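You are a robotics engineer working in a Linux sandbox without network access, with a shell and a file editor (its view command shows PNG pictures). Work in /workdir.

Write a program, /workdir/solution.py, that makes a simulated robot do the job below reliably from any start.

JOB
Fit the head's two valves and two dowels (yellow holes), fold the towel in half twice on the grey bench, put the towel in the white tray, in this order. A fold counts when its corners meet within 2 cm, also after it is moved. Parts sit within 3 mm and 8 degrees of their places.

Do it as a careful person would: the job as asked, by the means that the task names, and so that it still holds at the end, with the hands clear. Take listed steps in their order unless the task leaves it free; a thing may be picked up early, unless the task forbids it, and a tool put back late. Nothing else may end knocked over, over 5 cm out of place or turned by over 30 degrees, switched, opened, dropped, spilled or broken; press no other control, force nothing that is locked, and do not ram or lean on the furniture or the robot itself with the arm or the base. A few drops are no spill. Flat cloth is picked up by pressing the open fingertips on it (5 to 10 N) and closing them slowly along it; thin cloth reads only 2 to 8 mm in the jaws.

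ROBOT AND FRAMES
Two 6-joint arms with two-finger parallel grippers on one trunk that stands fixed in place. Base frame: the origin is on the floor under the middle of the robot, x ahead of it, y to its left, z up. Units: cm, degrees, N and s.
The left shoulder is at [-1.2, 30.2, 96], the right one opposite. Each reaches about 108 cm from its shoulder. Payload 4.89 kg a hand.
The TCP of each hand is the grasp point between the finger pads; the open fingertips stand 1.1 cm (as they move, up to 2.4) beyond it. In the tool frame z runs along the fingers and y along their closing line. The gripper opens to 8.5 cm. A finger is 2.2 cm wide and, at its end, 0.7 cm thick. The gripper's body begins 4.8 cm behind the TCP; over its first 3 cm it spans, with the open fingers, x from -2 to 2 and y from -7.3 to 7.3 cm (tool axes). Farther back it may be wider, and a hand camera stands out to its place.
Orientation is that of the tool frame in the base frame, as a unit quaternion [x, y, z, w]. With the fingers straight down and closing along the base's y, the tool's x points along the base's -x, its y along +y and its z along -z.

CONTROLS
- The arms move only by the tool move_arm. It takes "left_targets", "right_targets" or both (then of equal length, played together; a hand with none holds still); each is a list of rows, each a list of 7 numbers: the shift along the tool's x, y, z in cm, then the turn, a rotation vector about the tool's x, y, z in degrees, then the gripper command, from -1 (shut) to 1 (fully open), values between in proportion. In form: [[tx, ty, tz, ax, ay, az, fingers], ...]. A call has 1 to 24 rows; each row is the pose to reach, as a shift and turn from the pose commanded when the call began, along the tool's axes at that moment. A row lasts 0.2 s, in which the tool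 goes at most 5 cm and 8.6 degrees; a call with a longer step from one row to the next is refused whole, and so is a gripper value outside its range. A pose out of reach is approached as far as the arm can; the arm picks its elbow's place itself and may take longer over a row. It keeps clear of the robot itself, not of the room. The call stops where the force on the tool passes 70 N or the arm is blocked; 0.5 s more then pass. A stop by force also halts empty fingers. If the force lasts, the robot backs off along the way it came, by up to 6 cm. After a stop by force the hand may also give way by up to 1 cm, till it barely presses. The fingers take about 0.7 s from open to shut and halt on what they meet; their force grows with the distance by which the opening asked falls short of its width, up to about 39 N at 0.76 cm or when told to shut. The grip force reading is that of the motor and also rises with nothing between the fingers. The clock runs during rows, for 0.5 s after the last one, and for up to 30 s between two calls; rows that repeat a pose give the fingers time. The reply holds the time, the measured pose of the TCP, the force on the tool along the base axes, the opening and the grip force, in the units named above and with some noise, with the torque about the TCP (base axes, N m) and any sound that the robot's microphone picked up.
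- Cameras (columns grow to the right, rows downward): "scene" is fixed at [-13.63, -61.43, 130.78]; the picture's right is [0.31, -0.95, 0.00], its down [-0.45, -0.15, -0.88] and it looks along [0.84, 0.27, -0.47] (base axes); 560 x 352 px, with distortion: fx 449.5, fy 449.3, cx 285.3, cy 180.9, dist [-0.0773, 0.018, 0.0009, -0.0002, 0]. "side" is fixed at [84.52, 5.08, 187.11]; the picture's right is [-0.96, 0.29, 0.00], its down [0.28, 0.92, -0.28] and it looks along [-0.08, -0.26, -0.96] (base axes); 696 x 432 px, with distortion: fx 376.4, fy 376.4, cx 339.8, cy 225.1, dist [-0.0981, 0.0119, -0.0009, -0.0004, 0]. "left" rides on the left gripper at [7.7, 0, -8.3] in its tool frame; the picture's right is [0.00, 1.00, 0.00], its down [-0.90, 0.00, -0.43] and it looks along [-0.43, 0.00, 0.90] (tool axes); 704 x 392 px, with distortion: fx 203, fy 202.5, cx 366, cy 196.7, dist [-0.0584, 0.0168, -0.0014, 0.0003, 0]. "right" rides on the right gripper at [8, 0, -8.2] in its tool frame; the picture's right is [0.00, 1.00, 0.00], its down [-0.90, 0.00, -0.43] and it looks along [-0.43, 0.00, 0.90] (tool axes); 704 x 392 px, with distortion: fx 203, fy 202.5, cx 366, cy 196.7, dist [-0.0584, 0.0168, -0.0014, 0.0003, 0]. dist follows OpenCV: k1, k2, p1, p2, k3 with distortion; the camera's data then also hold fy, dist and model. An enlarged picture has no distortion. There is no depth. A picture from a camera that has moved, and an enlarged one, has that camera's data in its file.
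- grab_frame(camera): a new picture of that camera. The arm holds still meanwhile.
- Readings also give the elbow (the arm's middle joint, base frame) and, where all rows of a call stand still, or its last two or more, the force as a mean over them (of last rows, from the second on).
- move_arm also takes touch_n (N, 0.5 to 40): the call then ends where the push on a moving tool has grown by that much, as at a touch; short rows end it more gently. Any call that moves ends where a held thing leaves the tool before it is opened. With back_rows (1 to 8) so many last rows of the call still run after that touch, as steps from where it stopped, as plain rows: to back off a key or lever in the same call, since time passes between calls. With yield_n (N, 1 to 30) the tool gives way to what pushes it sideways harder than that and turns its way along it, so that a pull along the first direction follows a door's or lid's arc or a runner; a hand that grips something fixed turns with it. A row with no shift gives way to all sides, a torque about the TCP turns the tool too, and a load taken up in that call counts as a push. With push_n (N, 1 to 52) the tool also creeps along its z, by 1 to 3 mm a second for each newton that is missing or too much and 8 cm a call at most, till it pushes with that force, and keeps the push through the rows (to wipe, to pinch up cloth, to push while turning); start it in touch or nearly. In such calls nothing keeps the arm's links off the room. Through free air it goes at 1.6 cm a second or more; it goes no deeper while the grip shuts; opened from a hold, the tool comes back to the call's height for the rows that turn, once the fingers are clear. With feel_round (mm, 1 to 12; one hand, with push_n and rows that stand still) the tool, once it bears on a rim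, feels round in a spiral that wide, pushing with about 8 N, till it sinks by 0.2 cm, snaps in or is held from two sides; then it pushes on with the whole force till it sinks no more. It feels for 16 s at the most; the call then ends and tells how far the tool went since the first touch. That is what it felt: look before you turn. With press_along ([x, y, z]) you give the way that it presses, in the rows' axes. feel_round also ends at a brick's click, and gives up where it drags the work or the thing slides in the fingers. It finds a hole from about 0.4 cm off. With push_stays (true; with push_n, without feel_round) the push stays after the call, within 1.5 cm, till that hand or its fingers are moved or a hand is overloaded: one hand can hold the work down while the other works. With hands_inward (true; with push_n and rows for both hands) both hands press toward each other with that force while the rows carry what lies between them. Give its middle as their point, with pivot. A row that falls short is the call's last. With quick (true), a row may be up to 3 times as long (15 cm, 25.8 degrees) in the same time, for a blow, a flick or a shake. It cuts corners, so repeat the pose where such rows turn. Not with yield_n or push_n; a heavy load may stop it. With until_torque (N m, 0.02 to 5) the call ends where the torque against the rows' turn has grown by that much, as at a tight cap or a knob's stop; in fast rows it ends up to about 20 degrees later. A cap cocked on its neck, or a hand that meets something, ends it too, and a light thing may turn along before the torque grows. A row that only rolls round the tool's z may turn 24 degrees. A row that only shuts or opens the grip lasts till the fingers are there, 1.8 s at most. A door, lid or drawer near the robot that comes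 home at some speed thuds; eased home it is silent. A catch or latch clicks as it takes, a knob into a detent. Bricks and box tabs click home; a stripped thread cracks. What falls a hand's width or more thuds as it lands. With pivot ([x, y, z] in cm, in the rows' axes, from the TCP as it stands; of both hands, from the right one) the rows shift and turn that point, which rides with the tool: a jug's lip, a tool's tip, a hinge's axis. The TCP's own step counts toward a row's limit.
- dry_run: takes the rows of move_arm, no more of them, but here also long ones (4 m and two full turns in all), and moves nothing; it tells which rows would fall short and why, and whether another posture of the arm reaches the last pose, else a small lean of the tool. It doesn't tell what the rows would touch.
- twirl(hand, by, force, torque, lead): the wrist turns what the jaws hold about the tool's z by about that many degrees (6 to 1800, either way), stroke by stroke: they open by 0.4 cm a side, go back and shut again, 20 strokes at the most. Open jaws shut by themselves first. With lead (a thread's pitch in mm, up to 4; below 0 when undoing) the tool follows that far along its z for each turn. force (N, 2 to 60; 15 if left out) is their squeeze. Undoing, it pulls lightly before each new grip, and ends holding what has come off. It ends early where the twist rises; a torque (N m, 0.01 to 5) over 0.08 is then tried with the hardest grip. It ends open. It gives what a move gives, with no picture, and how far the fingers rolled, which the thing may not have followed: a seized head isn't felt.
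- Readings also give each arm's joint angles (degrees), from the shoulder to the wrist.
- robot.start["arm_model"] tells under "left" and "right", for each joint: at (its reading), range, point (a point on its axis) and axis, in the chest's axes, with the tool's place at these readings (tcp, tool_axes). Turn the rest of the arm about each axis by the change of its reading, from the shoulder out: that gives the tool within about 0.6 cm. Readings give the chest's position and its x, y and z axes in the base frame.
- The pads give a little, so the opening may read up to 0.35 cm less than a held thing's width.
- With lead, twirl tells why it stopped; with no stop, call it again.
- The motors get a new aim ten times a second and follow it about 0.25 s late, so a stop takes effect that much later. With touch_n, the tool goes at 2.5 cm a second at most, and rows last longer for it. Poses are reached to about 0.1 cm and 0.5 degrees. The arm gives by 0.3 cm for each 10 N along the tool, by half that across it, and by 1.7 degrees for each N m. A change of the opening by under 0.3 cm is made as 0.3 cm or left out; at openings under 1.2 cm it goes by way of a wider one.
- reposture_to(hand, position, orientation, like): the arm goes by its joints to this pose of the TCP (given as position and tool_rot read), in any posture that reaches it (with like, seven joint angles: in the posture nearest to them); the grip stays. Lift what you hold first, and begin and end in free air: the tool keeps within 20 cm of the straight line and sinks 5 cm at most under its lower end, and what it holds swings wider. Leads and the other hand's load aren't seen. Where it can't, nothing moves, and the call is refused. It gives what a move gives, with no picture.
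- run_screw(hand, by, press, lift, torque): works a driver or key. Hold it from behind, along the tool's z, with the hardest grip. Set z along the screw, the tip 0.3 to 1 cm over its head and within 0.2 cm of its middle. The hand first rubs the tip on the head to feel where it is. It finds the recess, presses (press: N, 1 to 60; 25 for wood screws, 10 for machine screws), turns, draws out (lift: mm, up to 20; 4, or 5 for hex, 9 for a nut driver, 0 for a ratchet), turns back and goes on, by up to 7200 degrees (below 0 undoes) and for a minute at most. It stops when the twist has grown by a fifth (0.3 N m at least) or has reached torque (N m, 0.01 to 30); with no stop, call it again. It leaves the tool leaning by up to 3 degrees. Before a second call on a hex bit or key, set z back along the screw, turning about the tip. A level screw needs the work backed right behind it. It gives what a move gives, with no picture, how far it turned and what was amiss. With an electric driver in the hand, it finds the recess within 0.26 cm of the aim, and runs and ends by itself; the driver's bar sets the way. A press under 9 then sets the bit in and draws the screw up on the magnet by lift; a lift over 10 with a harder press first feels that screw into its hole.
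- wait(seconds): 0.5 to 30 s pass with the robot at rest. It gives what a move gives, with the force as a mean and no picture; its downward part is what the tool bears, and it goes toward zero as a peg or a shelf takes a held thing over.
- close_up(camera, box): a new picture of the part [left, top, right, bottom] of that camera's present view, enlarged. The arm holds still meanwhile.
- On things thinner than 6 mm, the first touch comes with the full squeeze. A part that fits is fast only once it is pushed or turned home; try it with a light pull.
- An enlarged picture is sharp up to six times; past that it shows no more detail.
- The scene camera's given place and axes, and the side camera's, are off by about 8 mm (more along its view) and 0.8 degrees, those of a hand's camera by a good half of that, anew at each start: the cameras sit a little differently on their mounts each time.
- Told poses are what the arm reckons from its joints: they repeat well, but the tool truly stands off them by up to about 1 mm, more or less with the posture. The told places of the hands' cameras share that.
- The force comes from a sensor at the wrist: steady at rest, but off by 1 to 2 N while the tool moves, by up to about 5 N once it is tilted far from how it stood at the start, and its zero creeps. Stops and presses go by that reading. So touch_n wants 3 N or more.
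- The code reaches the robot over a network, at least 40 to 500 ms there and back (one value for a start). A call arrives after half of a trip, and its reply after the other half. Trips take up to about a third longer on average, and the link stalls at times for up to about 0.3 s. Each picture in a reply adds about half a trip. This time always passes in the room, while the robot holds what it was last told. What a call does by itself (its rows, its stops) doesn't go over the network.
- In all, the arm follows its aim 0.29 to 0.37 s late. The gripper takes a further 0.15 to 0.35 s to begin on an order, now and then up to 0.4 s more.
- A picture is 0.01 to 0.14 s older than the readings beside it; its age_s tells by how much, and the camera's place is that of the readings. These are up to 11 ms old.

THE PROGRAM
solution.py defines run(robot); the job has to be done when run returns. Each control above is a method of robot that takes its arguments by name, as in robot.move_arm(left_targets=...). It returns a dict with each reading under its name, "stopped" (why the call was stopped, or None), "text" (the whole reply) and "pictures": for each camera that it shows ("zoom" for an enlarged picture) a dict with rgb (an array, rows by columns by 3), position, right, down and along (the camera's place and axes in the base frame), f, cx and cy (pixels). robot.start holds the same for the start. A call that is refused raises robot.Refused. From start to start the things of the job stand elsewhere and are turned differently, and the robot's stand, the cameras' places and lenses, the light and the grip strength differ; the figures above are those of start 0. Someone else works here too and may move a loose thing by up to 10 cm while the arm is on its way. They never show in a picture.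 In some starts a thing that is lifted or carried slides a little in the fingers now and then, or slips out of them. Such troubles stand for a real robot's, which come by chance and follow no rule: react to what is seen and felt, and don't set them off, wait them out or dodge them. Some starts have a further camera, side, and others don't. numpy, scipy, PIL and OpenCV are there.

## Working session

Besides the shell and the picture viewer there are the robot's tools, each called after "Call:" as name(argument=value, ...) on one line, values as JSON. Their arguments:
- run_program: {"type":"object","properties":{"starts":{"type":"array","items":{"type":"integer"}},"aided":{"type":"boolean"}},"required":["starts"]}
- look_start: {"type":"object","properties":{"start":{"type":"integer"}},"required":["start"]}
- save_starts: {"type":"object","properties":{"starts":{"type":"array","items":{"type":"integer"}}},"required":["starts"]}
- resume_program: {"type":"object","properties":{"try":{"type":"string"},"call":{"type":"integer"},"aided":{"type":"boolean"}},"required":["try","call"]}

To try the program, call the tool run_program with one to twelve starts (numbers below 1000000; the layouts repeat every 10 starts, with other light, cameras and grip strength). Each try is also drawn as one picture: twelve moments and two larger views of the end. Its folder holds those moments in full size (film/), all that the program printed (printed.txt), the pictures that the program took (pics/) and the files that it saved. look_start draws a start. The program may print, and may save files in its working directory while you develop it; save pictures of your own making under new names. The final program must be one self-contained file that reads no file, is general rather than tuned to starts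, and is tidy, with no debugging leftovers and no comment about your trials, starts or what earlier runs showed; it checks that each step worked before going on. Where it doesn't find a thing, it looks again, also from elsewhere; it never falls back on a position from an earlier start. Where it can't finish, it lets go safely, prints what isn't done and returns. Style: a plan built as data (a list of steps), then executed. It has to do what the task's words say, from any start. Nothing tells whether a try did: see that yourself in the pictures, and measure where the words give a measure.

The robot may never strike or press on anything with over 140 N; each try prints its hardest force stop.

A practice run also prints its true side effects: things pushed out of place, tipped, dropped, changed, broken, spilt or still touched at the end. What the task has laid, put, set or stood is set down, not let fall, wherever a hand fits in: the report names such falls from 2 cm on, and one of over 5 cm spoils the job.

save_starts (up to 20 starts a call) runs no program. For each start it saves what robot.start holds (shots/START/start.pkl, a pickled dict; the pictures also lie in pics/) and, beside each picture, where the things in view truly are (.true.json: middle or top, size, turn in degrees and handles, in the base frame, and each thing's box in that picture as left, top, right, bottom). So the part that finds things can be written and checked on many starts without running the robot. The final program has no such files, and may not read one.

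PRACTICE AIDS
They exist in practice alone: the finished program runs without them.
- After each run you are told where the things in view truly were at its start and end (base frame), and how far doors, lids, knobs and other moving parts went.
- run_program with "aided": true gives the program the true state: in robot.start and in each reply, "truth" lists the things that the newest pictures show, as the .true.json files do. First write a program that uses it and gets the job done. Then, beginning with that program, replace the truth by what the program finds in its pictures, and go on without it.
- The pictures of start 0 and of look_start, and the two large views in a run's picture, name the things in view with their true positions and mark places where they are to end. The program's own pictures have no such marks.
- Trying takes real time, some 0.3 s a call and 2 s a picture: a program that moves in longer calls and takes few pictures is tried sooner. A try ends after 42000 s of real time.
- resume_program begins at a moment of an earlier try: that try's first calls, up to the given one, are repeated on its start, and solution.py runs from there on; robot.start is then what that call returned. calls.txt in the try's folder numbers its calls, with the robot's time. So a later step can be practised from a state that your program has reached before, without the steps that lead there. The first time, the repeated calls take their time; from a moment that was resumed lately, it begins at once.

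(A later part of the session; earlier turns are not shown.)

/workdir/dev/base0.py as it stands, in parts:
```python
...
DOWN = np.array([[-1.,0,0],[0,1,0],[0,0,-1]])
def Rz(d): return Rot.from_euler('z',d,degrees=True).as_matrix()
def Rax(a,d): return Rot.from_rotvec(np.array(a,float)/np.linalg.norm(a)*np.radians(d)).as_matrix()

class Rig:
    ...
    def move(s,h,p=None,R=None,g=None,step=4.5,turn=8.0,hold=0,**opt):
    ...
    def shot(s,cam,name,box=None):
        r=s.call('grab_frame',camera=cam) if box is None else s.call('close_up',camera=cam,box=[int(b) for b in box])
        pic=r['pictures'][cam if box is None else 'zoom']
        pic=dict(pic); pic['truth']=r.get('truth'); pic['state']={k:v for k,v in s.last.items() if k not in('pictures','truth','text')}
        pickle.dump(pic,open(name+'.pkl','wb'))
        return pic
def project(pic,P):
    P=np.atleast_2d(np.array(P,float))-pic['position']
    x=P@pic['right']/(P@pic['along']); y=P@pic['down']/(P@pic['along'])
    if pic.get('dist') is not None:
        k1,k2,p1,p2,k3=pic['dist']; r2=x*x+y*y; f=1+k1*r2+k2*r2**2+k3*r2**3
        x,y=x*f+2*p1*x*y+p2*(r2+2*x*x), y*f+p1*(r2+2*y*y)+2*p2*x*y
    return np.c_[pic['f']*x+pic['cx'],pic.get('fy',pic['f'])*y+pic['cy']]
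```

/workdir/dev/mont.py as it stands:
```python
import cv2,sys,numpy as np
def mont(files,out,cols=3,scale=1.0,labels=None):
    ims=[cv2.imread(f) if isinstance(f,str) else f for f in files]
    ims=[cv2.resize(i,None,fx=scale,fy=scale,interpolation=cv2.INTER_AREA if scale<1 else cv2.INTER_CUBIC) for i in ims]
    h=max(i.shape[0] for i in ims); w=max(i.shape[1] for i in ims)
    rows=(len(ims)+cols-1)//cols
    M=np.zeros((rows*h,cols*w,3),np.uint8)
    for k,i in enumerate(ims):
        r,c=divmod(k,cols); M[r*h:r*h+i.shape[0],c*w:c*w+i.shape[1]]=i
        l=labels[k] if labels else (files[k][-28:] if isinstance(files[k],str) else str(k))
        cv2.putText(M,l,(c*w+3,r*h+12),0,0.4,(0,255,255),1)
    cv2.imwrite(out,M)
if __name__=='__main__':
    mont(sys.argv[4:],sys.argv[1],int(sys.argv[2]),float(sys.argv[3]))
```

Call:
run_program(starts=[0], aided=true)

```text
start 0: the program ran to its end; ended at 6 s after 12 calls; force stops 0; side effects: none; picture: runs/002_start0/film.png
truly, at the start (base frame, cm): scraped cylinder head middle [69.5, -38.2, 78.0], turned -144.0 degrees; big lapped valve middle [66.7, -69.8, 73.8], turned 112.0 degrees; small lapped valve middle [75.7, -69.7, 73.7], turned 166.0 degrees; dowel sleeve middle [63.4, -57.9, 77.6], turned -94.0 degrees; dowel sleeve middle [63.1, -61.3, 77.6], turned -94.0 degrees; towel middle [84.3, -5.0, 74.8], its own corners [[82.3, -8.0, 73.1], [85.6, -15.5, 75.6], [96.4, -8.4, 73.1], [78.0, 8.6, 73.1]], 30% lying open; grey bench top [83.4, -28.8, 73.0], turned -90.0 degrees; white tray top [96.5, -58.4, 73.4], turned -89.0 degrees; valve block middle [68.0, -59.9, 75.2], turned -94.0 degrees
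truly, at the end (base frame, cm): scraped cylinder head middle [69.5, -38.2, 78.0], turned -144.0 degrees; big lapped valve middle [66.7, -69.8, 73.8], turned 112.0 degrees; small lapped valve middle [75.7, -69.7, 73.7], turned 166.0 degrees; dowel sleeve middle [63.4, -57.9, 77.6], turned -94.0 degrees; dowel sleeve middle [63.1, -61.3, 77.6], turned -94.0 degrees; towel middle [84.3, -5.0, 74.8], its own corners [[82.3, -8.0, 73.1], [85.6, -15.5, 75.6], [96.4, -8.4, 73.1], [78.0, 8.6, 73.1]], 30% lying open; grey bench top [83.4, -28.8, 73.0], turned -90.0 degrees; white tray top [96.5, -58.4, 73.4], turned -89.0 degrees; valve block middle [68.0, -59.9, 75.2], turned -94.0 degrees; white tray middle [96.5, -58.4, 74.4], turned -89.0 degrees
right_contact_force', 'right_torque', 'right_opening', 'right_grasp_force', 'right_joint angles', 'right_elbow', "right joints allow a turn about the tool's z of", 'chest position', 'chest axes', 'truth', 'pictures']) dict_keys([])
{'position': array([ 68.02, -59.86,  99.07]), 'right': array([-0.0012,  1.    ,  0.0018]), 'down': array([ 1.    ,  0.0012, -0.0051]), 'along': array([-0.0051,  0.0018, -1.    ]), 'f': 573.6, 'cx': 356.4, 'cy': 193.9, 'age_s': 0.052, 'rgb': (390, 704, 3)}
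3.30 times; it has an f, cx and cy of its own
{'stopped': None, 'text': "right hand would fall short: row 2 (row 2: the arm would meet the robot's body; short by 73.5 cm and 0.0 degrees; no clear posture reaches the last pose from here; it does with the tool turned by [10.0, 11.0, -5.0] degrees about the base axes)", 'right hand would fall short': "row 2 (row 2: the arm would meet the robot's body; short by 73.5 cm and 0.0 degrees; no clear posture reaches the last pose from here; it does with the tool turned by [10.0, 11.0, -5.0] degrees about the base axes)", 'truth': [{'name': 'scraped cylinder head', 'centre': [69.5, -38.2, 78.0], 'size': [17.8, 21.5, 10.0], 'yaw': -144.0, 'tilt': 0, 'foot_top_z': [73.0, 83.0]}, {'name': 'big lapped valve', 'centre': [66.7, -69.8, 73.8], 'size': [2.8, 2.8, 7.8], 'yaw': 112.0, 'tilt': 82, 'foot_top_z': [71.9, 75.7]}, {'name': 'small lapped valve', 'centre': [75.7, -69.7, 73.7], 'size': [2.4, 2.4, 7.8], 'yaw': 166.0, 'tilt': 83, 'foot_top_z': [72.1, 75.4]}, {'name': 'dowel sleeve', 'centre': [63.4, -57.9, 77.6], 'size': [0.9, 0.9, 2.0], 'yaw': -94.0, 'tilt': 0, 'foot_top_z': [76.6, 78.6]}, {'name': 'dowel sleeve', 'centre': [63.1, -61.3, 77.6], 'size': [0.9, 0.9, 2.0], 'yaw': -94.0, 'tilt': 0, 'foot_top_z': [76.6, 78.6]}, {'name': 'towel', 'centre': [84.3, -5.0, 74.8], 'corners': [[78.0, 8.6, 73.1], [75.6, -7.4, 74.5], [88.3, -15.6, 73.1], [94.9, 1.8, 73.5]], 'top_z': 78.8, 'own_corners': [[82.3, -8.0, 73.1], [85.6, -15.5, 75.6], [96.4, -8.4, 73.1], [78.0, 8.6, 73.1]], 'lies_open': 0.3}, {'name': 'grey bench', 'top': [83.4, -28.8, 73.0], 'size': [89.5, 50.5], 'yaw': -90.0}, {'name': 'white tray', 'top': [96.5, -58.4, 73.4], 'size': [26.8, 20.2], 'yaw': -89.0}, {'name': 'valve block', 'centre': [68.0, -59.9, 75.2], 'size': [5.0, 14.0, 4.4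], 'yaw': -94.0, 'tilt': 0, 'foot_top_z': [73.0, 77.4]}, {'name': 'white tray', 'centre': [96.5, -58.4, 74.4], 'size': [28.0, 21.5, 2.8], 'yaw': -89.0, 'tilt': 0, 'foot_top_z': [73.0, 75.8]}], 'pictures': {}}
```

```bash
cd /workdir; ls -R runs/002_start0; cut -c1-400 runs/002_start0/printed.txt | head -30; cat runs/002_start0/calls.txt | cut -c1-200
```

```text
runs/002_start0:
b2.pkl
big.pkl
block.pkl
blockz.pkl
calls.txt
film
film.png
head.pkl
headz.pkl
headzz.pkl
pics
printed.txt
small.pkl
solution.py

runs/002_start0/film:
00_0s.png
01_0s.png
02_0s.png
03_6s.png
04_6s.png
05_6s.png
06_6s.png
07_6s.png
08_6s.png
09_6s.png
10_6s.png
11_6s.png

runs/002_start0/pics:
000_left.json
000_left.png
000_right.json
000_right.png
000_scene.json
000_scene.png
000_side.json
000_side.png
002_right.json
002_right.png
003_zoom.json
003_zoom.png
004_zoom.json
004_zoom.png
007_right.json
007_right.png
008_zoom.json
008_zoom.png
009_right.json
009_right.png
010_zoom.json
010_zoom.png
011_zoom.json
011_zoom.png
012_zoom.json
012_zoom.png
[{'name': 'scraped cylinder head', 'centre': [69.5, -38.2, 78.0], 'size': [17.8, 21.5, 10.0], 'yaw': -144.0, 'tilt': 0, 'foot_top_z': [73.0, 83.0]}, {'name': 'big lapped valve', 'centre': [66.7, -69.8, 73.8], 'size': [2.8, 2.8, 7.8], 'yaw': 112.0, 'tilt': 82, 'foot_top_z': [71.9, 75.7]}, {'name': 'small lapped valve', 'centre': [75.7, -69.7, 73.7], 'size': [2.4, 2.4, 7.8], 'yaw': 166.0, 'tilt': 83
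time_s: 3.1
left_position: [55.87, -4.03, 108.34]
left_tool_rot: [0.0, 1.0, 0.001, 0.0]
left_contact_force: [0.4, 0.5, 0.0]
left_torque: [-0.07, 0.06, 0.01]
left_opening: 8.53
left_grasp_force: 0.0
left_joint angles: [31.3, 24.2, 0.0, 69.1, 93.2, 90.1, 31.3]
left_elbow: [20.51, 32.39, 134.8]
right_position: [73.17, -38.3, 92.25]
right_tool_rot: [0.0, 0.976, -0.001, -0.219]
right_contact_force: [0.1, 0.8, -0.4]
right_torque: [-0.07, 0.01, 0.05]
right_opening: 8.53
right_grasp_force: 0.2
right_joint angles: [-7.2, 43.2, 0.0, 59.4, 77.5, 93.2, -6.5]
right_elbow: [35.01, -44.91, 127.01]
right joints allow a turn about the tool's z of: [180.0, -160.0]
chest position: [-0.0, 0.01, 95.99]
chest axes: [[1.0, 0.0, 0.0], [0.0, 1.0, 0.0], [0.0, 0.0, 1.0]]
dict_keys(['stopped', 'text', 'time_s', 'left_position', 'left_tool_rot', 'left_contact_force', 'left_torque', 'left_opening', 'left_grasp_force', 'left_joint angles', 'left_elbow', 'right_position', 'right_tool_rot', 'right_contact_force', 'right_torque', 'right_opening', 'right_grasp_force', 'right_joint angles', 'right_elbow', "right joints allow a turn about the tool's z of", 'chest position',
{'position': array([ 69.41, -38.29, 103.06]), 'right': array([-4.0e-04,  1.0e+00, -1.9e-03]), 'down': array([1.0e+00, 4.0e-04, 5.2e-03]), 'along': array([ 0.0052, -0.0019, -1.    ]), 'f': 341.8, 'cx': 351.2, 'cy': 195.7, 'age_s': 0.055, 'rgb': (390, 704, 3)}
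time_s: 5.8
left_position: [55.88, -4.0, 108.34]
left_tool_rot: [0.0, 1.0, 0.001, 0.0]
left_contact_force: [0.5, 0.7, 0.0]
left_torque: [-0.1, 0.07, 0.01]
left_opening: 8.53
left_grasp_force: 0.1
1 3.1 s move_arm
2 3.1 s grab_frame
3 3.2 s close_up
4 3.3 s close_up
5 5.8 s move_arm
6 5.9 s grab_frame
7 5.9 s close_up
8 6.0 s grab_frame
9 6.1 s close_up
10 6.2 s close_up
11 6.2 s close_up
12 6.3 s dry_run
```

View /workdir/runs/002_start0/film.png

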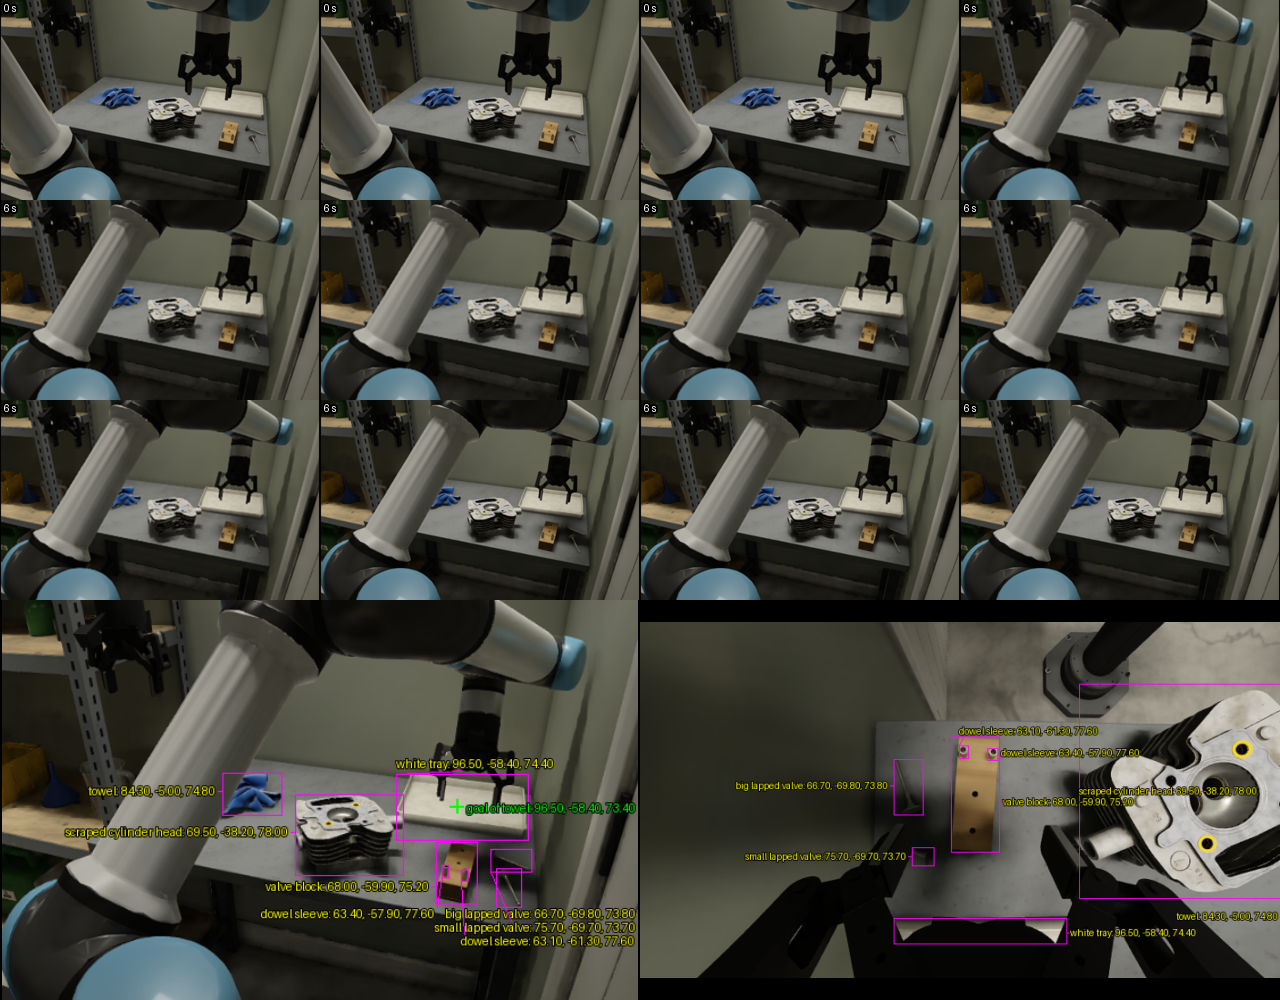

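```bash
cd /workdir/runs/002_start0/pics; python3 /workdir/dev/mont.py /tmp/m.png 2 1 002_right.png 003_zoom.png 004_zoom.png 008_zoom.png 010_zoom.png 011_zoom.png; python3 -c "
import cv2,glob
for f in sorted(glob.glob('*zoom.png')): print(f,cv2.imread(f).shape)"; cat 004_zoom.json
```

```text
003_zoom.png (390, 704, 3)
004_zoom.png (390, 704, 3)
008_zoom.png (390, 704, 3)
010_zoom.png (390, 704, 3)
011_zoom.png (390, 704, 3)
012_zoom.png (390, 704, 3)
{"position": [69.41, -38.3, 103.06], "right": [-0.0004, 1.0, -0.0019], "down": [1.0, 0.0004, 0.0053], "along": [0.0053, -0.0019, -1.0], "f": 983.4, "cx": 346.9, "cy": 198.5, "age_s": 0.048}
```

View /tmp/m.png

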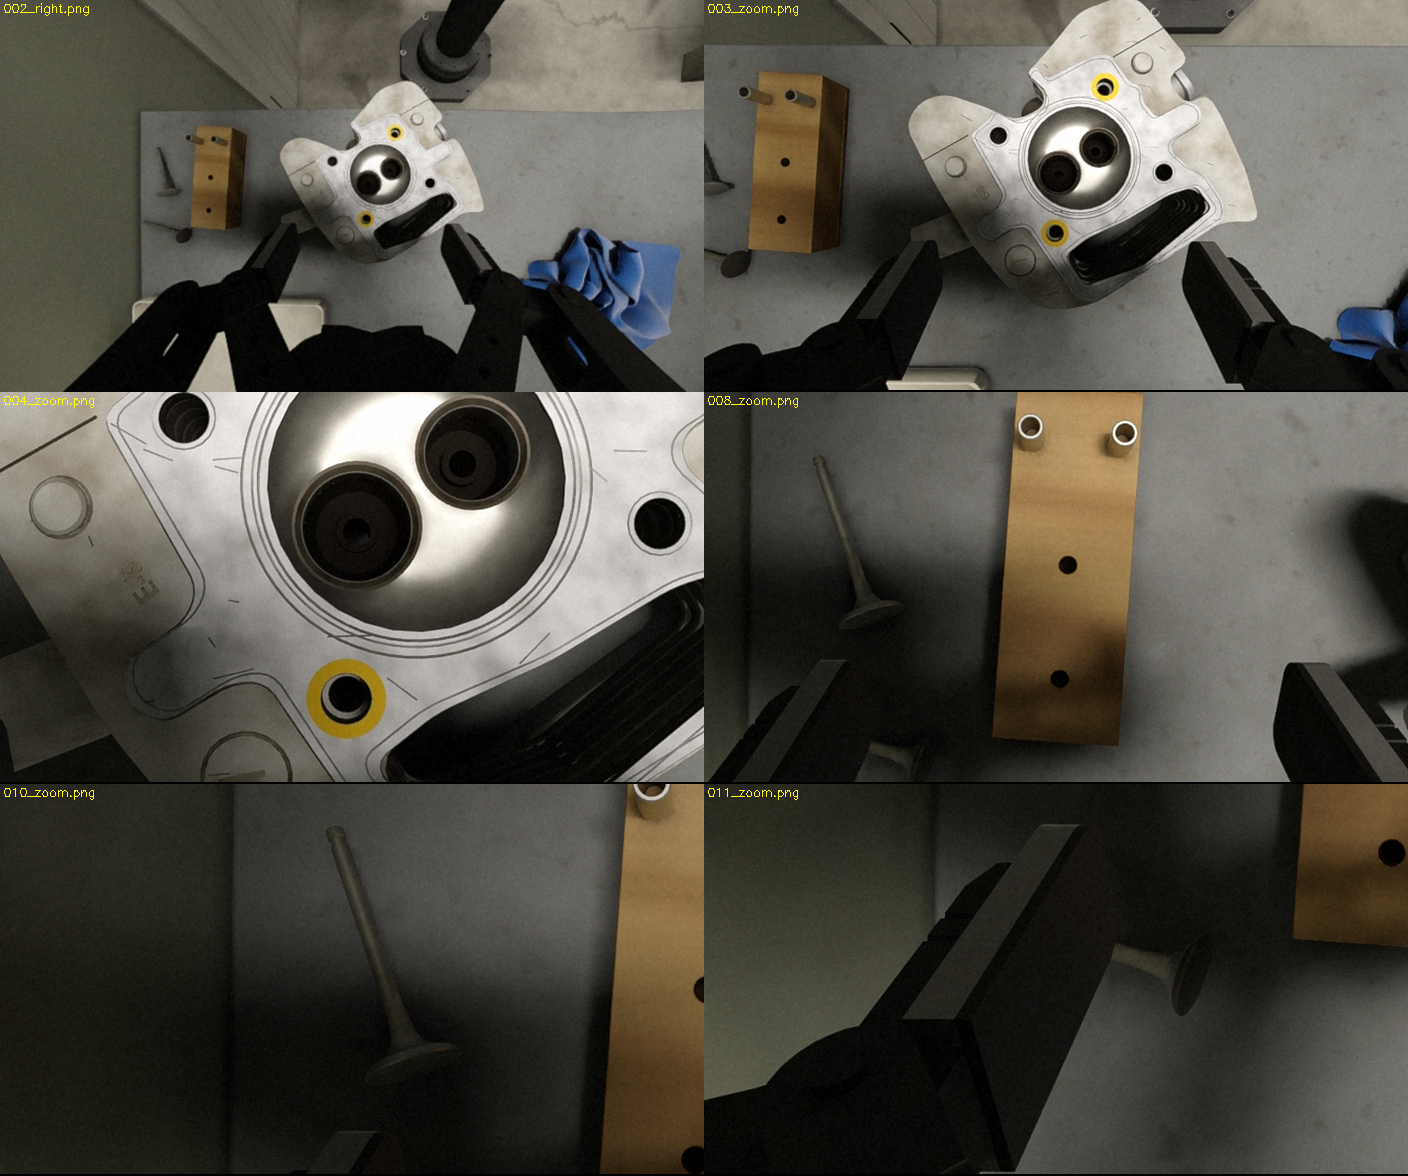

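```bash
cd /workdir; cat > dev/e2.py <<'E'
def run(robot):
    g=Rig(robot)
    T={t['name']:t for t in robot.start['truth']}
    H=np.array(T['scraped cylinder head']['centre']); H[2]=83
    def look(P,dist,name,sizes,yaw=0,lean=25.6,roll=0,hand='right'):
        R=Rz(yaw)@Rax([1,0,0],roll)@Rax([0,1,0],lean)@DOWN
        along=R@np.array([-0.432,0,0.9018])
        cam=np.array(P)-along*dist
        p=cam-R@np.array([8,0,-8.2])
        r=g.move(hand,p,R)
        print(name,np.round(p,2),r[hand+'_position'],r[hand+'_joint angles'])
        pic=g.shot(hand,name)
        for k,size in enumerate(sizes):
            c=project(pic,P)[0]; h=size/dist*pic['f']/2
            z=g.shot(hand,name+'z%d'%k,[c[0]-h,c[1]-h,c[0]+h,c[1]+h])
    g.move('right',[60,-42,100])
    i=0
    for yaw,lean,roll,d in [(0,25.6,0,18),(0,5,0,19),(0,45,0,19),(0,25,18,19),(0,25,-18,19),(0,25,0,30),(70,15,0,19),(140,10,0,19),(70,0,0,22),(0,0,0,24),(-70,10,0,19)]:
        look(H,d,'h%02d'%i,[13,7],yaw,lean,roll); i+=1
    look([75,-45,73],50,'ov',[],0,10)
    look([80,-5,73],42,'tw',[30],0,20,hand='left')
    g.move('right',[62,-35,100],DOWN)
    # view of the right gripper from the left camera
    Rl=Rz(-90)@Rax([0,1,0],-64.4)@DOWN
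    g.move('left',[55,-5,105],Rz(-90)@DOWN)
    r=g.move('left',[50,-8,105],Rl); print(r['left_position'],r['left_joint angles'])
    g.move('right',[50,-35,105],DOWN)
    g.shot('left','g0'); g.shot('left','g0z',[280,110,450,290])
    g.move('right',R=Rz(90)@DOWN)
    g.shot('left','g1'); g.shot('left','g1z',[280,110,450,290])
    for k,o in enumerate([0,-0.5,-1]):
        r=g.move('right',g=o,hold=5); print(o,r['right_opening'],r['right_grasp_force'],r['right_position'])
        g.shot('left','g%dz'%(k+2),[280,110,450,290]); g.shot('right','f%d'%k)
E
cat dev/base0.py dev/e2.py > solution.py
```

```text
(no output)
```

Call:
run_program(starts=[3], aided=true)

```text
start 3: the program ran to its end; ended at 51 s after 68 calls; force stops 0; side effects: none; picture: runs/003_start3/film.png
truly, at the start (base frame, cm): scraped cylinder head middle [72.7, -37.9, 78.0], turned -70.0 degrees; big lapped valve middle [72.6, -72.2, 73.8], turned -55.0 degrees; small lapped valve middle [71.4, -58.5, 73.7], turned 133.0 degrees; dowel sleeve middle [61.5, -53.4, 77.6], turned -90.0 degrees; dowel sleeve middle [61.5, -56.8, 77.6], turned -90.0 degrees; towel middle [77.8, -14.3, 74.7], its own corners [[75.9, -19.8, 73.1], [87.4, -20.1, 76.1], [87.9, -2.1, 73.5], [63.0, -10.3, 73.1]], 34% lying open; grey bench top [83.5, -28.8, 73.0], turned -90.0 degrees; white tray top [95.7, -53.8, 73.4], turned -90.0 degrees; valve block middle [66.3, -55.1, 75.2], turned -90.0 degrees
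truly, at the end (base frame, cm): scraped cylinder head middle [72.7, -37.9, 78.0], turned -70.0 degrees; big lapped valve middle [72.6, -72.2, 73.8], turned -55.0 degrees; small lapped valve middle [71.4, -58.5, 73.7], turned 133.0 degrees; dowel sleeve middle [61.5, -53.4, 77.6], turned -90.0 degrees; dowel sleeve middle [61.5, -56.8, 77.6], turned -90.0 degrees; towel middle [77.8, -14.3, 74.7], its own corners [[75.9, -19.8, 73.1], [87.4, -20.1, 76.1], [87.9, -2.1, 73.5], [63.0, -10.3, 73.1]], 34% lying open; grey bench top [83.5, -28.8, 73.0], turned -90.0 degrees; white tray top [95.7, -53.8, 73.4], turned -90.0 degrees; valve block middle [66.3, -55.1, 75.2], turned -90.0 degrees
h00 [ 76.37 -37.9   90.15] [76.41, -37.91, 90.23] [-6.6, 49.6, 0.0, 51.1, 75.1, 93.0, -5.9]
h01 [ 73.27 -37.9   91.92] [73.27, -37.91, 91.96] [-7.8, 31.4, 0.0, 81.6, 108.1, 90.6, -7.6]
h02 [ 78.87 -37.9   89.46] [78.29, -37.88, 89.72] [-6.0, 74.3, 0.0, 5.4, 39.3, 94.0, -4.6]
h03 [ 76.29 -40.43  90.78] [76.23, -40.42, 90.81] [-13.3, 49.5, 0.0, 51.0, 71.4, 79.9, -20.1]
h04 [ 76.29 -35.37  90.78] [76.35, -35.38, 90.77] [0.0, 50.9, 0.0, 49.1, 73.9, 106.3, 7.9]
h05 [ 76.17 -37.9  102.18] [76.18, -37.9, 102.13] [-6.7, 47.3, 0.0, 37.7, 60.2, 92.7, -5.9]
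h06 [ 73.42 -35.92  91.68] [73.35, -35.92, 91.68] [-1.2, 33.3, 0.0, 80.1, 108.3, 104.1, -70.8]
h07 [ 71.67 -37.03  91.83] [71.7, -37.04, 91.8] [-5.3, 25.1, 0.0, 96.1, 129.5, 95.8, -145.9]
h08 [ 72.19 -39.31  94.64] [72.15, -39.32, 94.75] [-9.5, 26.1, 0.0, 86.7, 112.8, 89.7, -79.0]
h09 [ 70.33 -37.9   96.44] [70.36, -37.91, 96.39] [-8.4, 23.0, 0.0, 88.7, 111.9, 90.0, -8.4]
h10 [ 73.16 -39.17  91.83] [73.2, -39.18, 91.77] [-12.2, 30.7, 0.0, 83.3, 108.3, 81.6, 57.7]
ov [ 68.01 -45.   111.69] [67.83, -44.96, 111.73] [-14.3, 21.2, 0.0, 66.5, 78.7, 92.4, -14.2]
tw [ 80.62  -5.   104.36] [71.67, -5.23, 104.11] [24.6, 63.2, 0.0, 5.1, 56.9, 84.7, 24.0]
[50.0, -7.93, 105.04] [17.8, 17.6, 0.0, 114.4, 164.3, 31.2, -53.6]
0 4.28 0.2 [49.99, -34.99, 104.95]
-0.5 2.08 0.0 [49.99, -35.0, 104.95]
-1 0.0 25.2 [49.99, -35.0, 104.95]
```

```bash
cd /workdir; cat > dev/pk.py <<'E'
import pickle,sys,cv2
sys.path.insert(0,'/workdir/dev')
from mont import mont
d=sys.argv[1]
ims=[pickle.load(open(f'{d}/{n}.pkl','rb'))['rgb'][:,:,::-1].copy() for n in sys.argv[4:]]
mont(ims,'/tmp/m.png',int(sys.argv[2]),float(sys.argv[3]),sys.argv[4:])
E
python3 dev/pk.py runs/003_start3 2 1 h00z1 h01z1 h03z1 h04z1 ov twz0 g0 g1
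```

```text
(no output)
```

View /tmp/m.png

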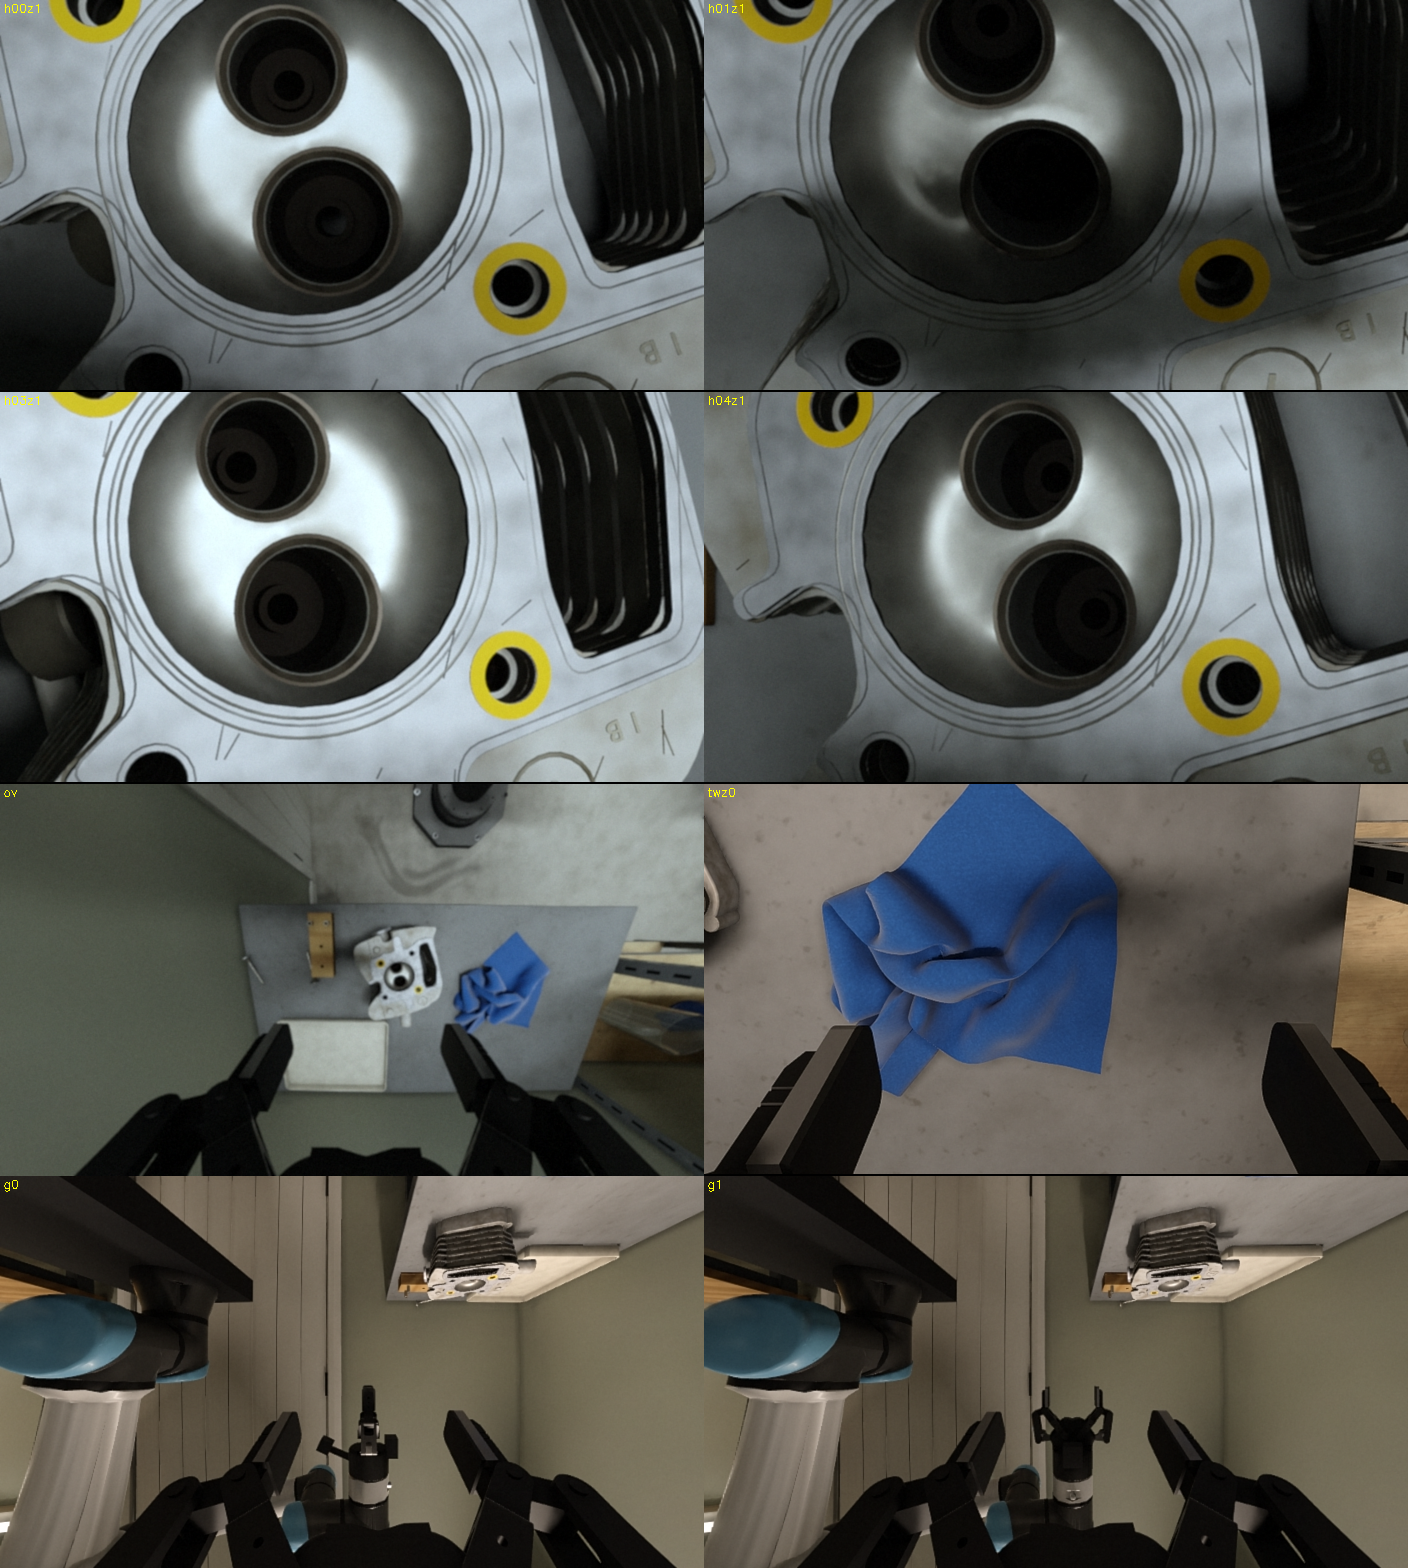

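```bash
cd /workdir; python3 - <<'E'
import pickle,cv2,numpy as np,sys
sys.path.insert(0,'dev')
from mont import mont
from base0 import *
ims=[]
for n in ['g0z','g1z','g3z','g4z']:
    p=pickle.load(open(f'runs/003_start3/{n}.pkl','rb'))
    # rectify on plane y=-35
    s=22
    X,Z=np.meshgrid(np.arange(38,60,1/s),np.arange(123,101,-1/s))
    uv=project(p,np.c_[X.ravel(),np.full(X.size,-35),Z.ravel()]).astype(np.float32).reshape(*X.shape,2)
    im=cv2.remap(p['rgb'][:,:,::-1],uv[...,0],uv[...,1],cv2.INTER_CUBIC)
    im=(255*(im/255.)**0.5).astype(np.uint8)
    for k in range(0,22,2):
        cv2.line(im,(k*s,0),(k*s,6),(0,255,255)); cv2.putText(im,str(k-12),(k*s-6,28),0,0.35,(0,255,255))
        cv2.line(im,(0,k*s),(6,k*s),(0,255,255)); cv2.putText(im,str(k-18),(8,k*s+4),0,0.35,(0,255,255))
        for j in range(0,22,2): cv2.circle(im,(k*s,j*s),1,(0,0,255))
    ims.append(im)
mont(ims,'/tmp/m.png',2,1)
E
```

```text
(no output)
```

View /tmp/m.png

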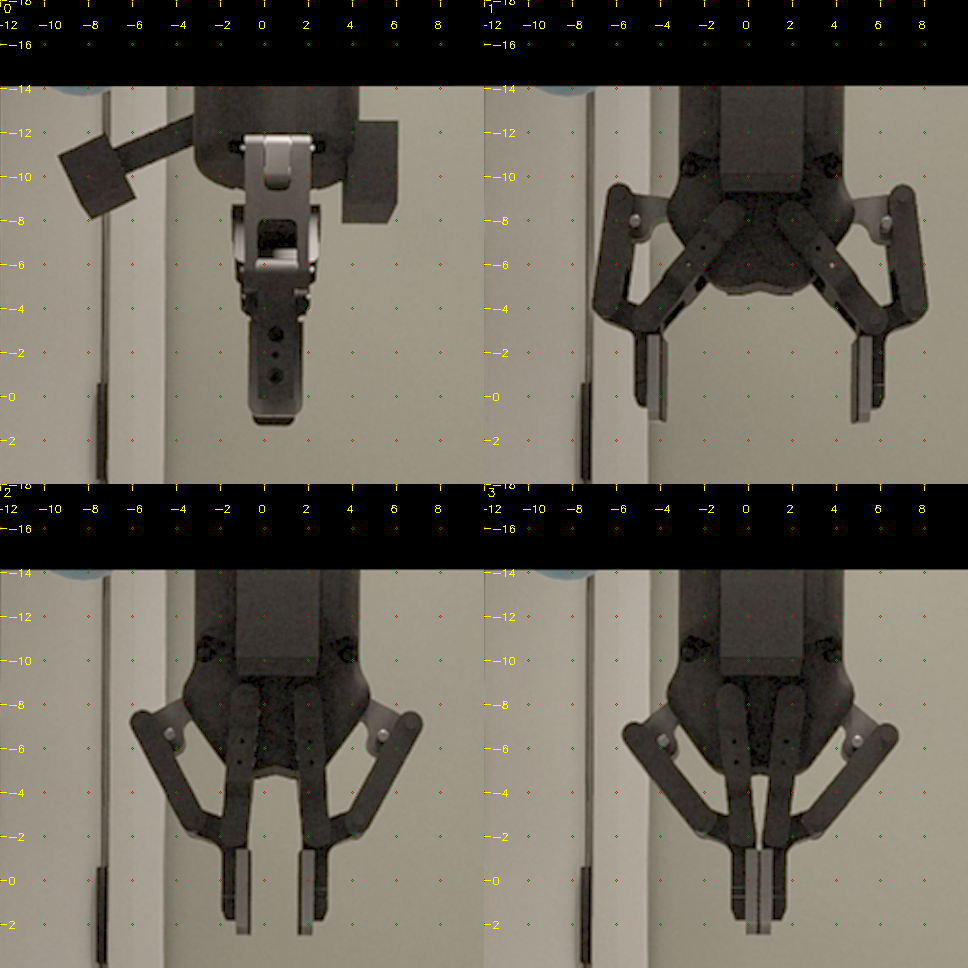

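```bash
cd /workdir; cat > dev/cal0.py <<'E'
import pickle,cv2,numpy as np,sys
sys.path.insert(0,'/workdir/dev')
from base0 import *
from scipy.optimize import least_squares
from scipy import ndimage as ndi
def camR(p):
    U,_,V=np.linalg.svd(np.c_[p['right'],p['down'],p['along']]); return U@V
def fix(p,x):
    R=camR(p); q=dict(p); q['position']=p['position']+R@x[:3]; R=R@Rot.from_rotvec(x[3:6],degrees=True).as_matrix()
    q['right'],q['down'],q['along']=R.T; return q
def back(p,uv,z):
    uv=np.atleast_2d(uv).astype(float)
    K=np.array([[p['f'],0,p['cx']],[0,p.get('fy',p['f']),p['cy']],[0,0,1]])
    n=cv2.undistortPoints(uv[:,None],K,p.get('dist'))[:,0]
    d=np.c_[n,np.ones(len(n))]@camR(p).T
    return p['position']+d*((z-p['position'][2])/d[:,2])[:,None]
def rings(p):
    im=cv2.GaussianBlur(p['rgb'].astype(np.float32),(0,0),0.8)
    y=(np.minimum(im[...,0],im[...,1]*1.15)-im[...,2])
    m=(y/(im.max(2)+5)>0.55)&(y>25)
    cs,_=cv2.findContours(m.astype(np.uint8),cv2.RETR_EXTERNAL,cv2.CHAIN_APPROX_NONE)
    out=[]
    for c in cs:
        if len(c)<40: continue
        P=back(p,c[:,0],83)[:,:2]
        s=np.linalg.lstsq(np.c_[2*P,np.ones(len(P))],(P**2).sum(1),rcond=None)[0]; C=s[:2]; r=np.sqrt(s[2]+C@C)
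        if abs(r-0.8)>0.15 or np.std(np.linalg.norm(P-C,axis=1))>0.04: continue
        a=np.linspace(0,2*np.pi,72,endpoint=False); rr=np.linspace(r-0.15,r+0.2,36)
        Q=np.stack([C[0]+np.cos(a)[:,None]*rr,C[1]+np.sin(a)[:,None]*rr,np.full((72,36),83.)],-1)
        uv=project(p,Q.reshape(-1,3)); v=ndi.map_coordinates(y,[uv[:,1],uv[:,0]],order=1).reshape(72,36)
        v=(v-v[:,-4:].mean(1,keepdims=True)); v/=v[:,:4].mean(1,keepdims=True)
        e=rr[0]+(np.clip(v,0,1).sum(1)-0.5)*0.01
        out.append((C,project(p,np.c_[C[0]+np.cos(a)*e,C[1]+np.sin(a)*e,np.full(72,83.)])))
    return sorted(out,key=lambda o:o[0][0])
def calib(pics,show=True):
    obs=[(p,rings(p)) for p in pics]; obs=[o for o in obs if len(o[1])==2]
    x0=np.r_[np.zeros(6),obs[0][1][0][0],obs[0][1][1][0],83,0.8]
    def res(x):
        o=[]
        for p,rs in obs:
            q=fix(p,x)
            for k in range(2): o.append(np.linalg.norm(back(q,rs[k][1],x[10])[:,:2]-x[6+2*k:8+2*k],axis=1)-x[11])
        return np.concatenate(o)
    s=least_squares(res,x0)
    print(len(obs),np.round(s.x,3),np.std(s.fun))
    if show:
      for p,rs in obs:
        q=fix(p,s.x); print([np.round(back(q,rs[k][1],s.x[10])[:,:2].mean(0)-s.x[6+2*k:8+2*k],3) for k in range(2)])
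    return s.x
if __name__=='__main__':
    pics=[pickle.load(open(f'/workdir/runs/003_start3/h{i:02d}z0.pkl','rb')) for i in range(11)]
    x=calib(pics); np.save('/tmp/x3.npy',x)
    for sub in ([0,1,5,6,10],[0,3,4,6,10],[1,6,10,3],[1,6,7,10,5,3]): calib([pics[i] for i in sub],False)
    for p in pics[:3]:
        st=p['state']; R=Rot.from_quat(st['right_tool_rot']).as_matrix(); print(R.T@(p['position']-st['right_position']), (R.T@camR(p)).round(4).tolist())
E
python3 dev/cal0.py
```

```text
11 [ 8.3000e-02 -1.9900e-01  4.2000e-01  1.7000e-02 -4.5800e-01  6.2000e-02
  6.8933e+01 -4.2469e+01  7.4082e+01 -3.4995e+01  8.3130e+01  8.0600e-01] 0.015260341608175418
[array([-0.01,  0.  ]), array([-0.006,  0.004])]
[array([0.001, 0.004]), array([-0.   ,  0.006])]
[array([-0.005,  0.009]), array([-0.019,  0.005])]
[array([-0.011, -0.024]), array([-0.02 , -0.038])]
[array([0.001, 0.01 ]), array([-0.003,  0.014])]
[array([-0.005,  0.005]), array([-0.002,  0.011])]
[array([-0.009,  0.023]), array([-0.003,  0.022])]
[array([0.012, 0.014]), array([0.013, 0.017])]
[array([-0.006, -0.023]), array([-0.002, -0.023])]
[array([ 0.02 , -0.006]), array([ 0.015, -0.01 ])]
[array([ 0.018, -0.024]), array([ 0.027, -0.017])]
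5 [ 6.6000e-02 -1.9800e-01  3.5700e-01  1.5000e-02 -4.4700e-01  1.8290e+00
  6.8790e+01 -4.2353e+01  7.4171e+01 -3.5040e+01  8.3185e+01  8.0700e-01] 0.00945010047724149
5 [-1.4200e-01 -1.9400e-01  1.1080e+00  8.1000e-02  2.3300e-01 -1.6540e+00
  6.9197e+01 -4.2414e+01  7.3934e+01 -3.5071e+01  8.3108e+01  7.7600e-01] 0.013270940554574976
4 [-2.9600e-01 -2.2900e-01  3.3030e+00 -3.2000e-02  8.6300e-01 -3.7740e+00
  6.9783e+01 -4.1971e+01  7.3677e+01 -3.5375e+01  8.3119e+01  6.8100e-01] 0.012334911706561764
6 [ 9.2000e-02 -2.3700e-01  4.3600e-01 -6.1000e-02 -4.7900e-01  3.7200e-01
  6.8905e+01 -4.2449e+01  7.4099e+01 -3.4999e+01  8.3101e+01  8.0700e-01] 0.016357120198763148
[ 7.69984213 -0.00959388 -8.29403636] [[-0.0002, -0.9028, -0.4301], [1.0, -0.0, -0.0003], [0.0003, -0.4301, 0.9028]]
[ 7.69643612 -0.0174585  -8.26538966] [[0.001, -0.9022, -0.4313], [1.0, 0.0011, -0.0], [0.0005, -0.4313, 0.9022]]
[ 7.70415994  0.00914983 -8.26746249] [[0.0009, -0.9027, -0.4303], [1.0, 0.0011, -0.0003], [0.0008, -0.4303, 0.9027]]
```

```bash
cd /workdir; cat > dev/model0.py <<'E'
from cal0 import *
from mont import mont
x=np.load('/tmp/x3.npy')
pics=[fix(pickle.load(open(f'/workdir/runs/003_start3/h{i:02d}z1.pkl','rb')),x) for i in range(11)]
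def ray(p,uv):
    d=back(p,uv,0)[0]-p['position']; return p['position'],d/np.linalg.norm(d)
def tri(obs):
    A=np.zeros((3,3)); b=np.zeros(3)
    for i,uv in obs:
        o,d=ray(pics[i],uv); M=np.eye(3)-np.outer(d,d); A+=M; b+=M@o
    return np.linalg.solve(A,b)
gs=tri([(0,(289,85)),(3,(240,466-392)),(4,(1057-704,477-392)),(1,(992-704,19))])
gb=tri([(0,(330,220)),(3,(282,608-392)),(4,(1096-704,611-392))])
ss=tri([(0,(282,71)),(3,(263,456-392)),(4,(1022-704,467-392))])
sb=tri([(0,(328,222)),(3,(309,609-392)),(4,(1067-704,614-392))])
A=np.r_[x[6:8],x[10]]; B=np.r_[x[8:10],x[10]]; O=(A+B)/2
ex=(B-A)/np.linalg.norm(B-A); F=np.c_[ex,np.cross([0,0,1],ex),[0,0,1]]
print('ring dist',np.linalg.norm(B-A),'dir',np.degrees(np.arctan2(ex[1],ex[0])),'O',O, 'centre in F',F.T@(np.array([72.7,-37.9,78])-O))
G=[cv2.GaussianBlur(np.log(p['rgb'].astype(np.float32).mean(2)+6),(0,0),1.0) for p in pics]
def circ(c,dr=0,n=60):
    N=np.array([c[3],c[4],1.]); N/=np.linalg.norm(N); u=np.cross(N,[1,0,0]); u/=np.linalg.norm(u); v=np.cross(N,u)
    a=np.linspace(0,2*np.pi,n,endpoint=False)[:,None]
    return c[:3]+(c[5]+dr)*(np.cos(a)*u+np.sin(a)*v)
def samp(i,P):
    uv=project(pics[i],P); return ndi.map_coordinates(G[i],[uv[:,1],uv[:,0]],order=1,mode='nearest')
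from scipy.optimize import minimize
def fit(c0,views,sign=1,w=0.03,free=range(6)):
    c0=np.array(c0,float); free=list(free)
    for ww in(2*w,w):
        def f(v):
            c=c0.copy(); c[free]=v
            return -sum(np.tanh(2*sign*(samp(i,circ(c,ww))-samp(i,circ(c,-ww)))).mean() for i in views)/len(views)
        s=minimize(f,c0[free],method='Nelder-Mead',options=dict(initial_simplex=np.vstack([c0[free],c0[free]+np.eye(len(free))*0.04]),xatol=1e-3,fatol=1e-4)); c0[free]=s.x
    N=F.T@np.array([c0[3],c0[4],1]); c=F.T@(c0[:3]-O)
    print(c.round(3),'rad %.3f az %.1f'%(np.hypot(*c[:2]),np.degrees(np.arctan2(c[1],c[0]))),'tilt %.1f az %.1f'%(np.degrees(np.arctan(np.hypot(*N[:2]))),np.degrees(np.arctan2(N[1],N[0]))),'r',c0[5].round(3),round(s.fun,2))
    return c0
out=[]
for s,g,r in((ss,gs,1.25),(sb,gb,1.45)):
    n=(s-g)/(s-g)[2]; print(F.T@(s-O),F.T@(g-O),np.degrees(np.arctan(np.hypot(*n[:2]))))
    out.append(fit([*s,n[0],n[1],r],range(11)))
    out.append(fit([*(out[-1][:3]-0.15*n),n[0],n[1],r-0.2],range(11)))
    out.append(fit([*g,n[0],n[1],0.3],[0,3,4,5]+([1,8,9] if r<1.3 else [2]),w=0.05,free=[0,1,2,5]))
    d=out[-3][:3]-out[-1][:3]; print('axis',np.degrees(np.arctan(np.hypot(*d[:2])/d[2])),np.linalg.norm(d))
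out.append(fit([*O,0,0,3.1],range(11),free=[0,1,2,5]))
ims=[]
for i in(0,2,3,5):
    im=cv2.GaussianBlur(pics[i]['rgb'][:,:,::-1],(0,0),0.8); im=(255*np.clip(im/100.,0,1)**0.6).astype(np.uint8)
    for c in out:
        for u in project(pics[i],circ(c,n=16)): cv2.circle(im,tuple(int(round(k)) for k in u),0,(0,255,0))
    ims.append(im[:,130:530])
mont(ims,'/tmp/m.png',2,1.4)
E
cd dev; python3 model0.py
```

```text
ring dist 9.075944270652961 dir 55.43669723355495 O [ 71.50724265 -38.73224405  83.1298143 ] centre in F [ 1.36202372 -0.51008984 -5.1298143 ]
[-1.2860208   0.89947495 -1.66155982] [-1.30896324  0.91695516 -3.74318674] 0.793836282747193
[-1.263  0.887 -1.523] rad 1.544 az 144.9 tilt 3.4 az 129.9 r 1.229 -0.71
[-1.301  0.902 -1.692] rad 1.583 az 145.3 tilt 0.6 az 169.4 r 1.016 -0.86
[-1.311  0.911 -3.647] rad 1.596 az 145.2 tilt 0.8 az -37.3 r 0.321 -0.75
axis 1.434578124696172 2.124484939499504
[ 1.07991237 -0.95418299 -1.70968117] [ 1.04709545 -0.94985928 -3.74406433] 0.932151147285683
[ 1.04  -0.954 -1.566] rad 1.411 az -42.5 tilt 2.1 az 102.5 r 1.38 -0.7
[ 1.055 -0.979 -1.687] rad 1.439 az -42.9 tilt 0.7 az -147.2 r 1.182 -0.9
[ 1.055 -0.994 -3.655] rad 1.449 az -43.3 tilt 0.9 az -7.5 r 0.326 -0.76
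axis 1.175078736098365 2.089287153258165
[ 0.012 -0.003 -0.025] rad 0.012 az -15.9 tilt 0.0 az 0.0 r 3.143 -0.31
```

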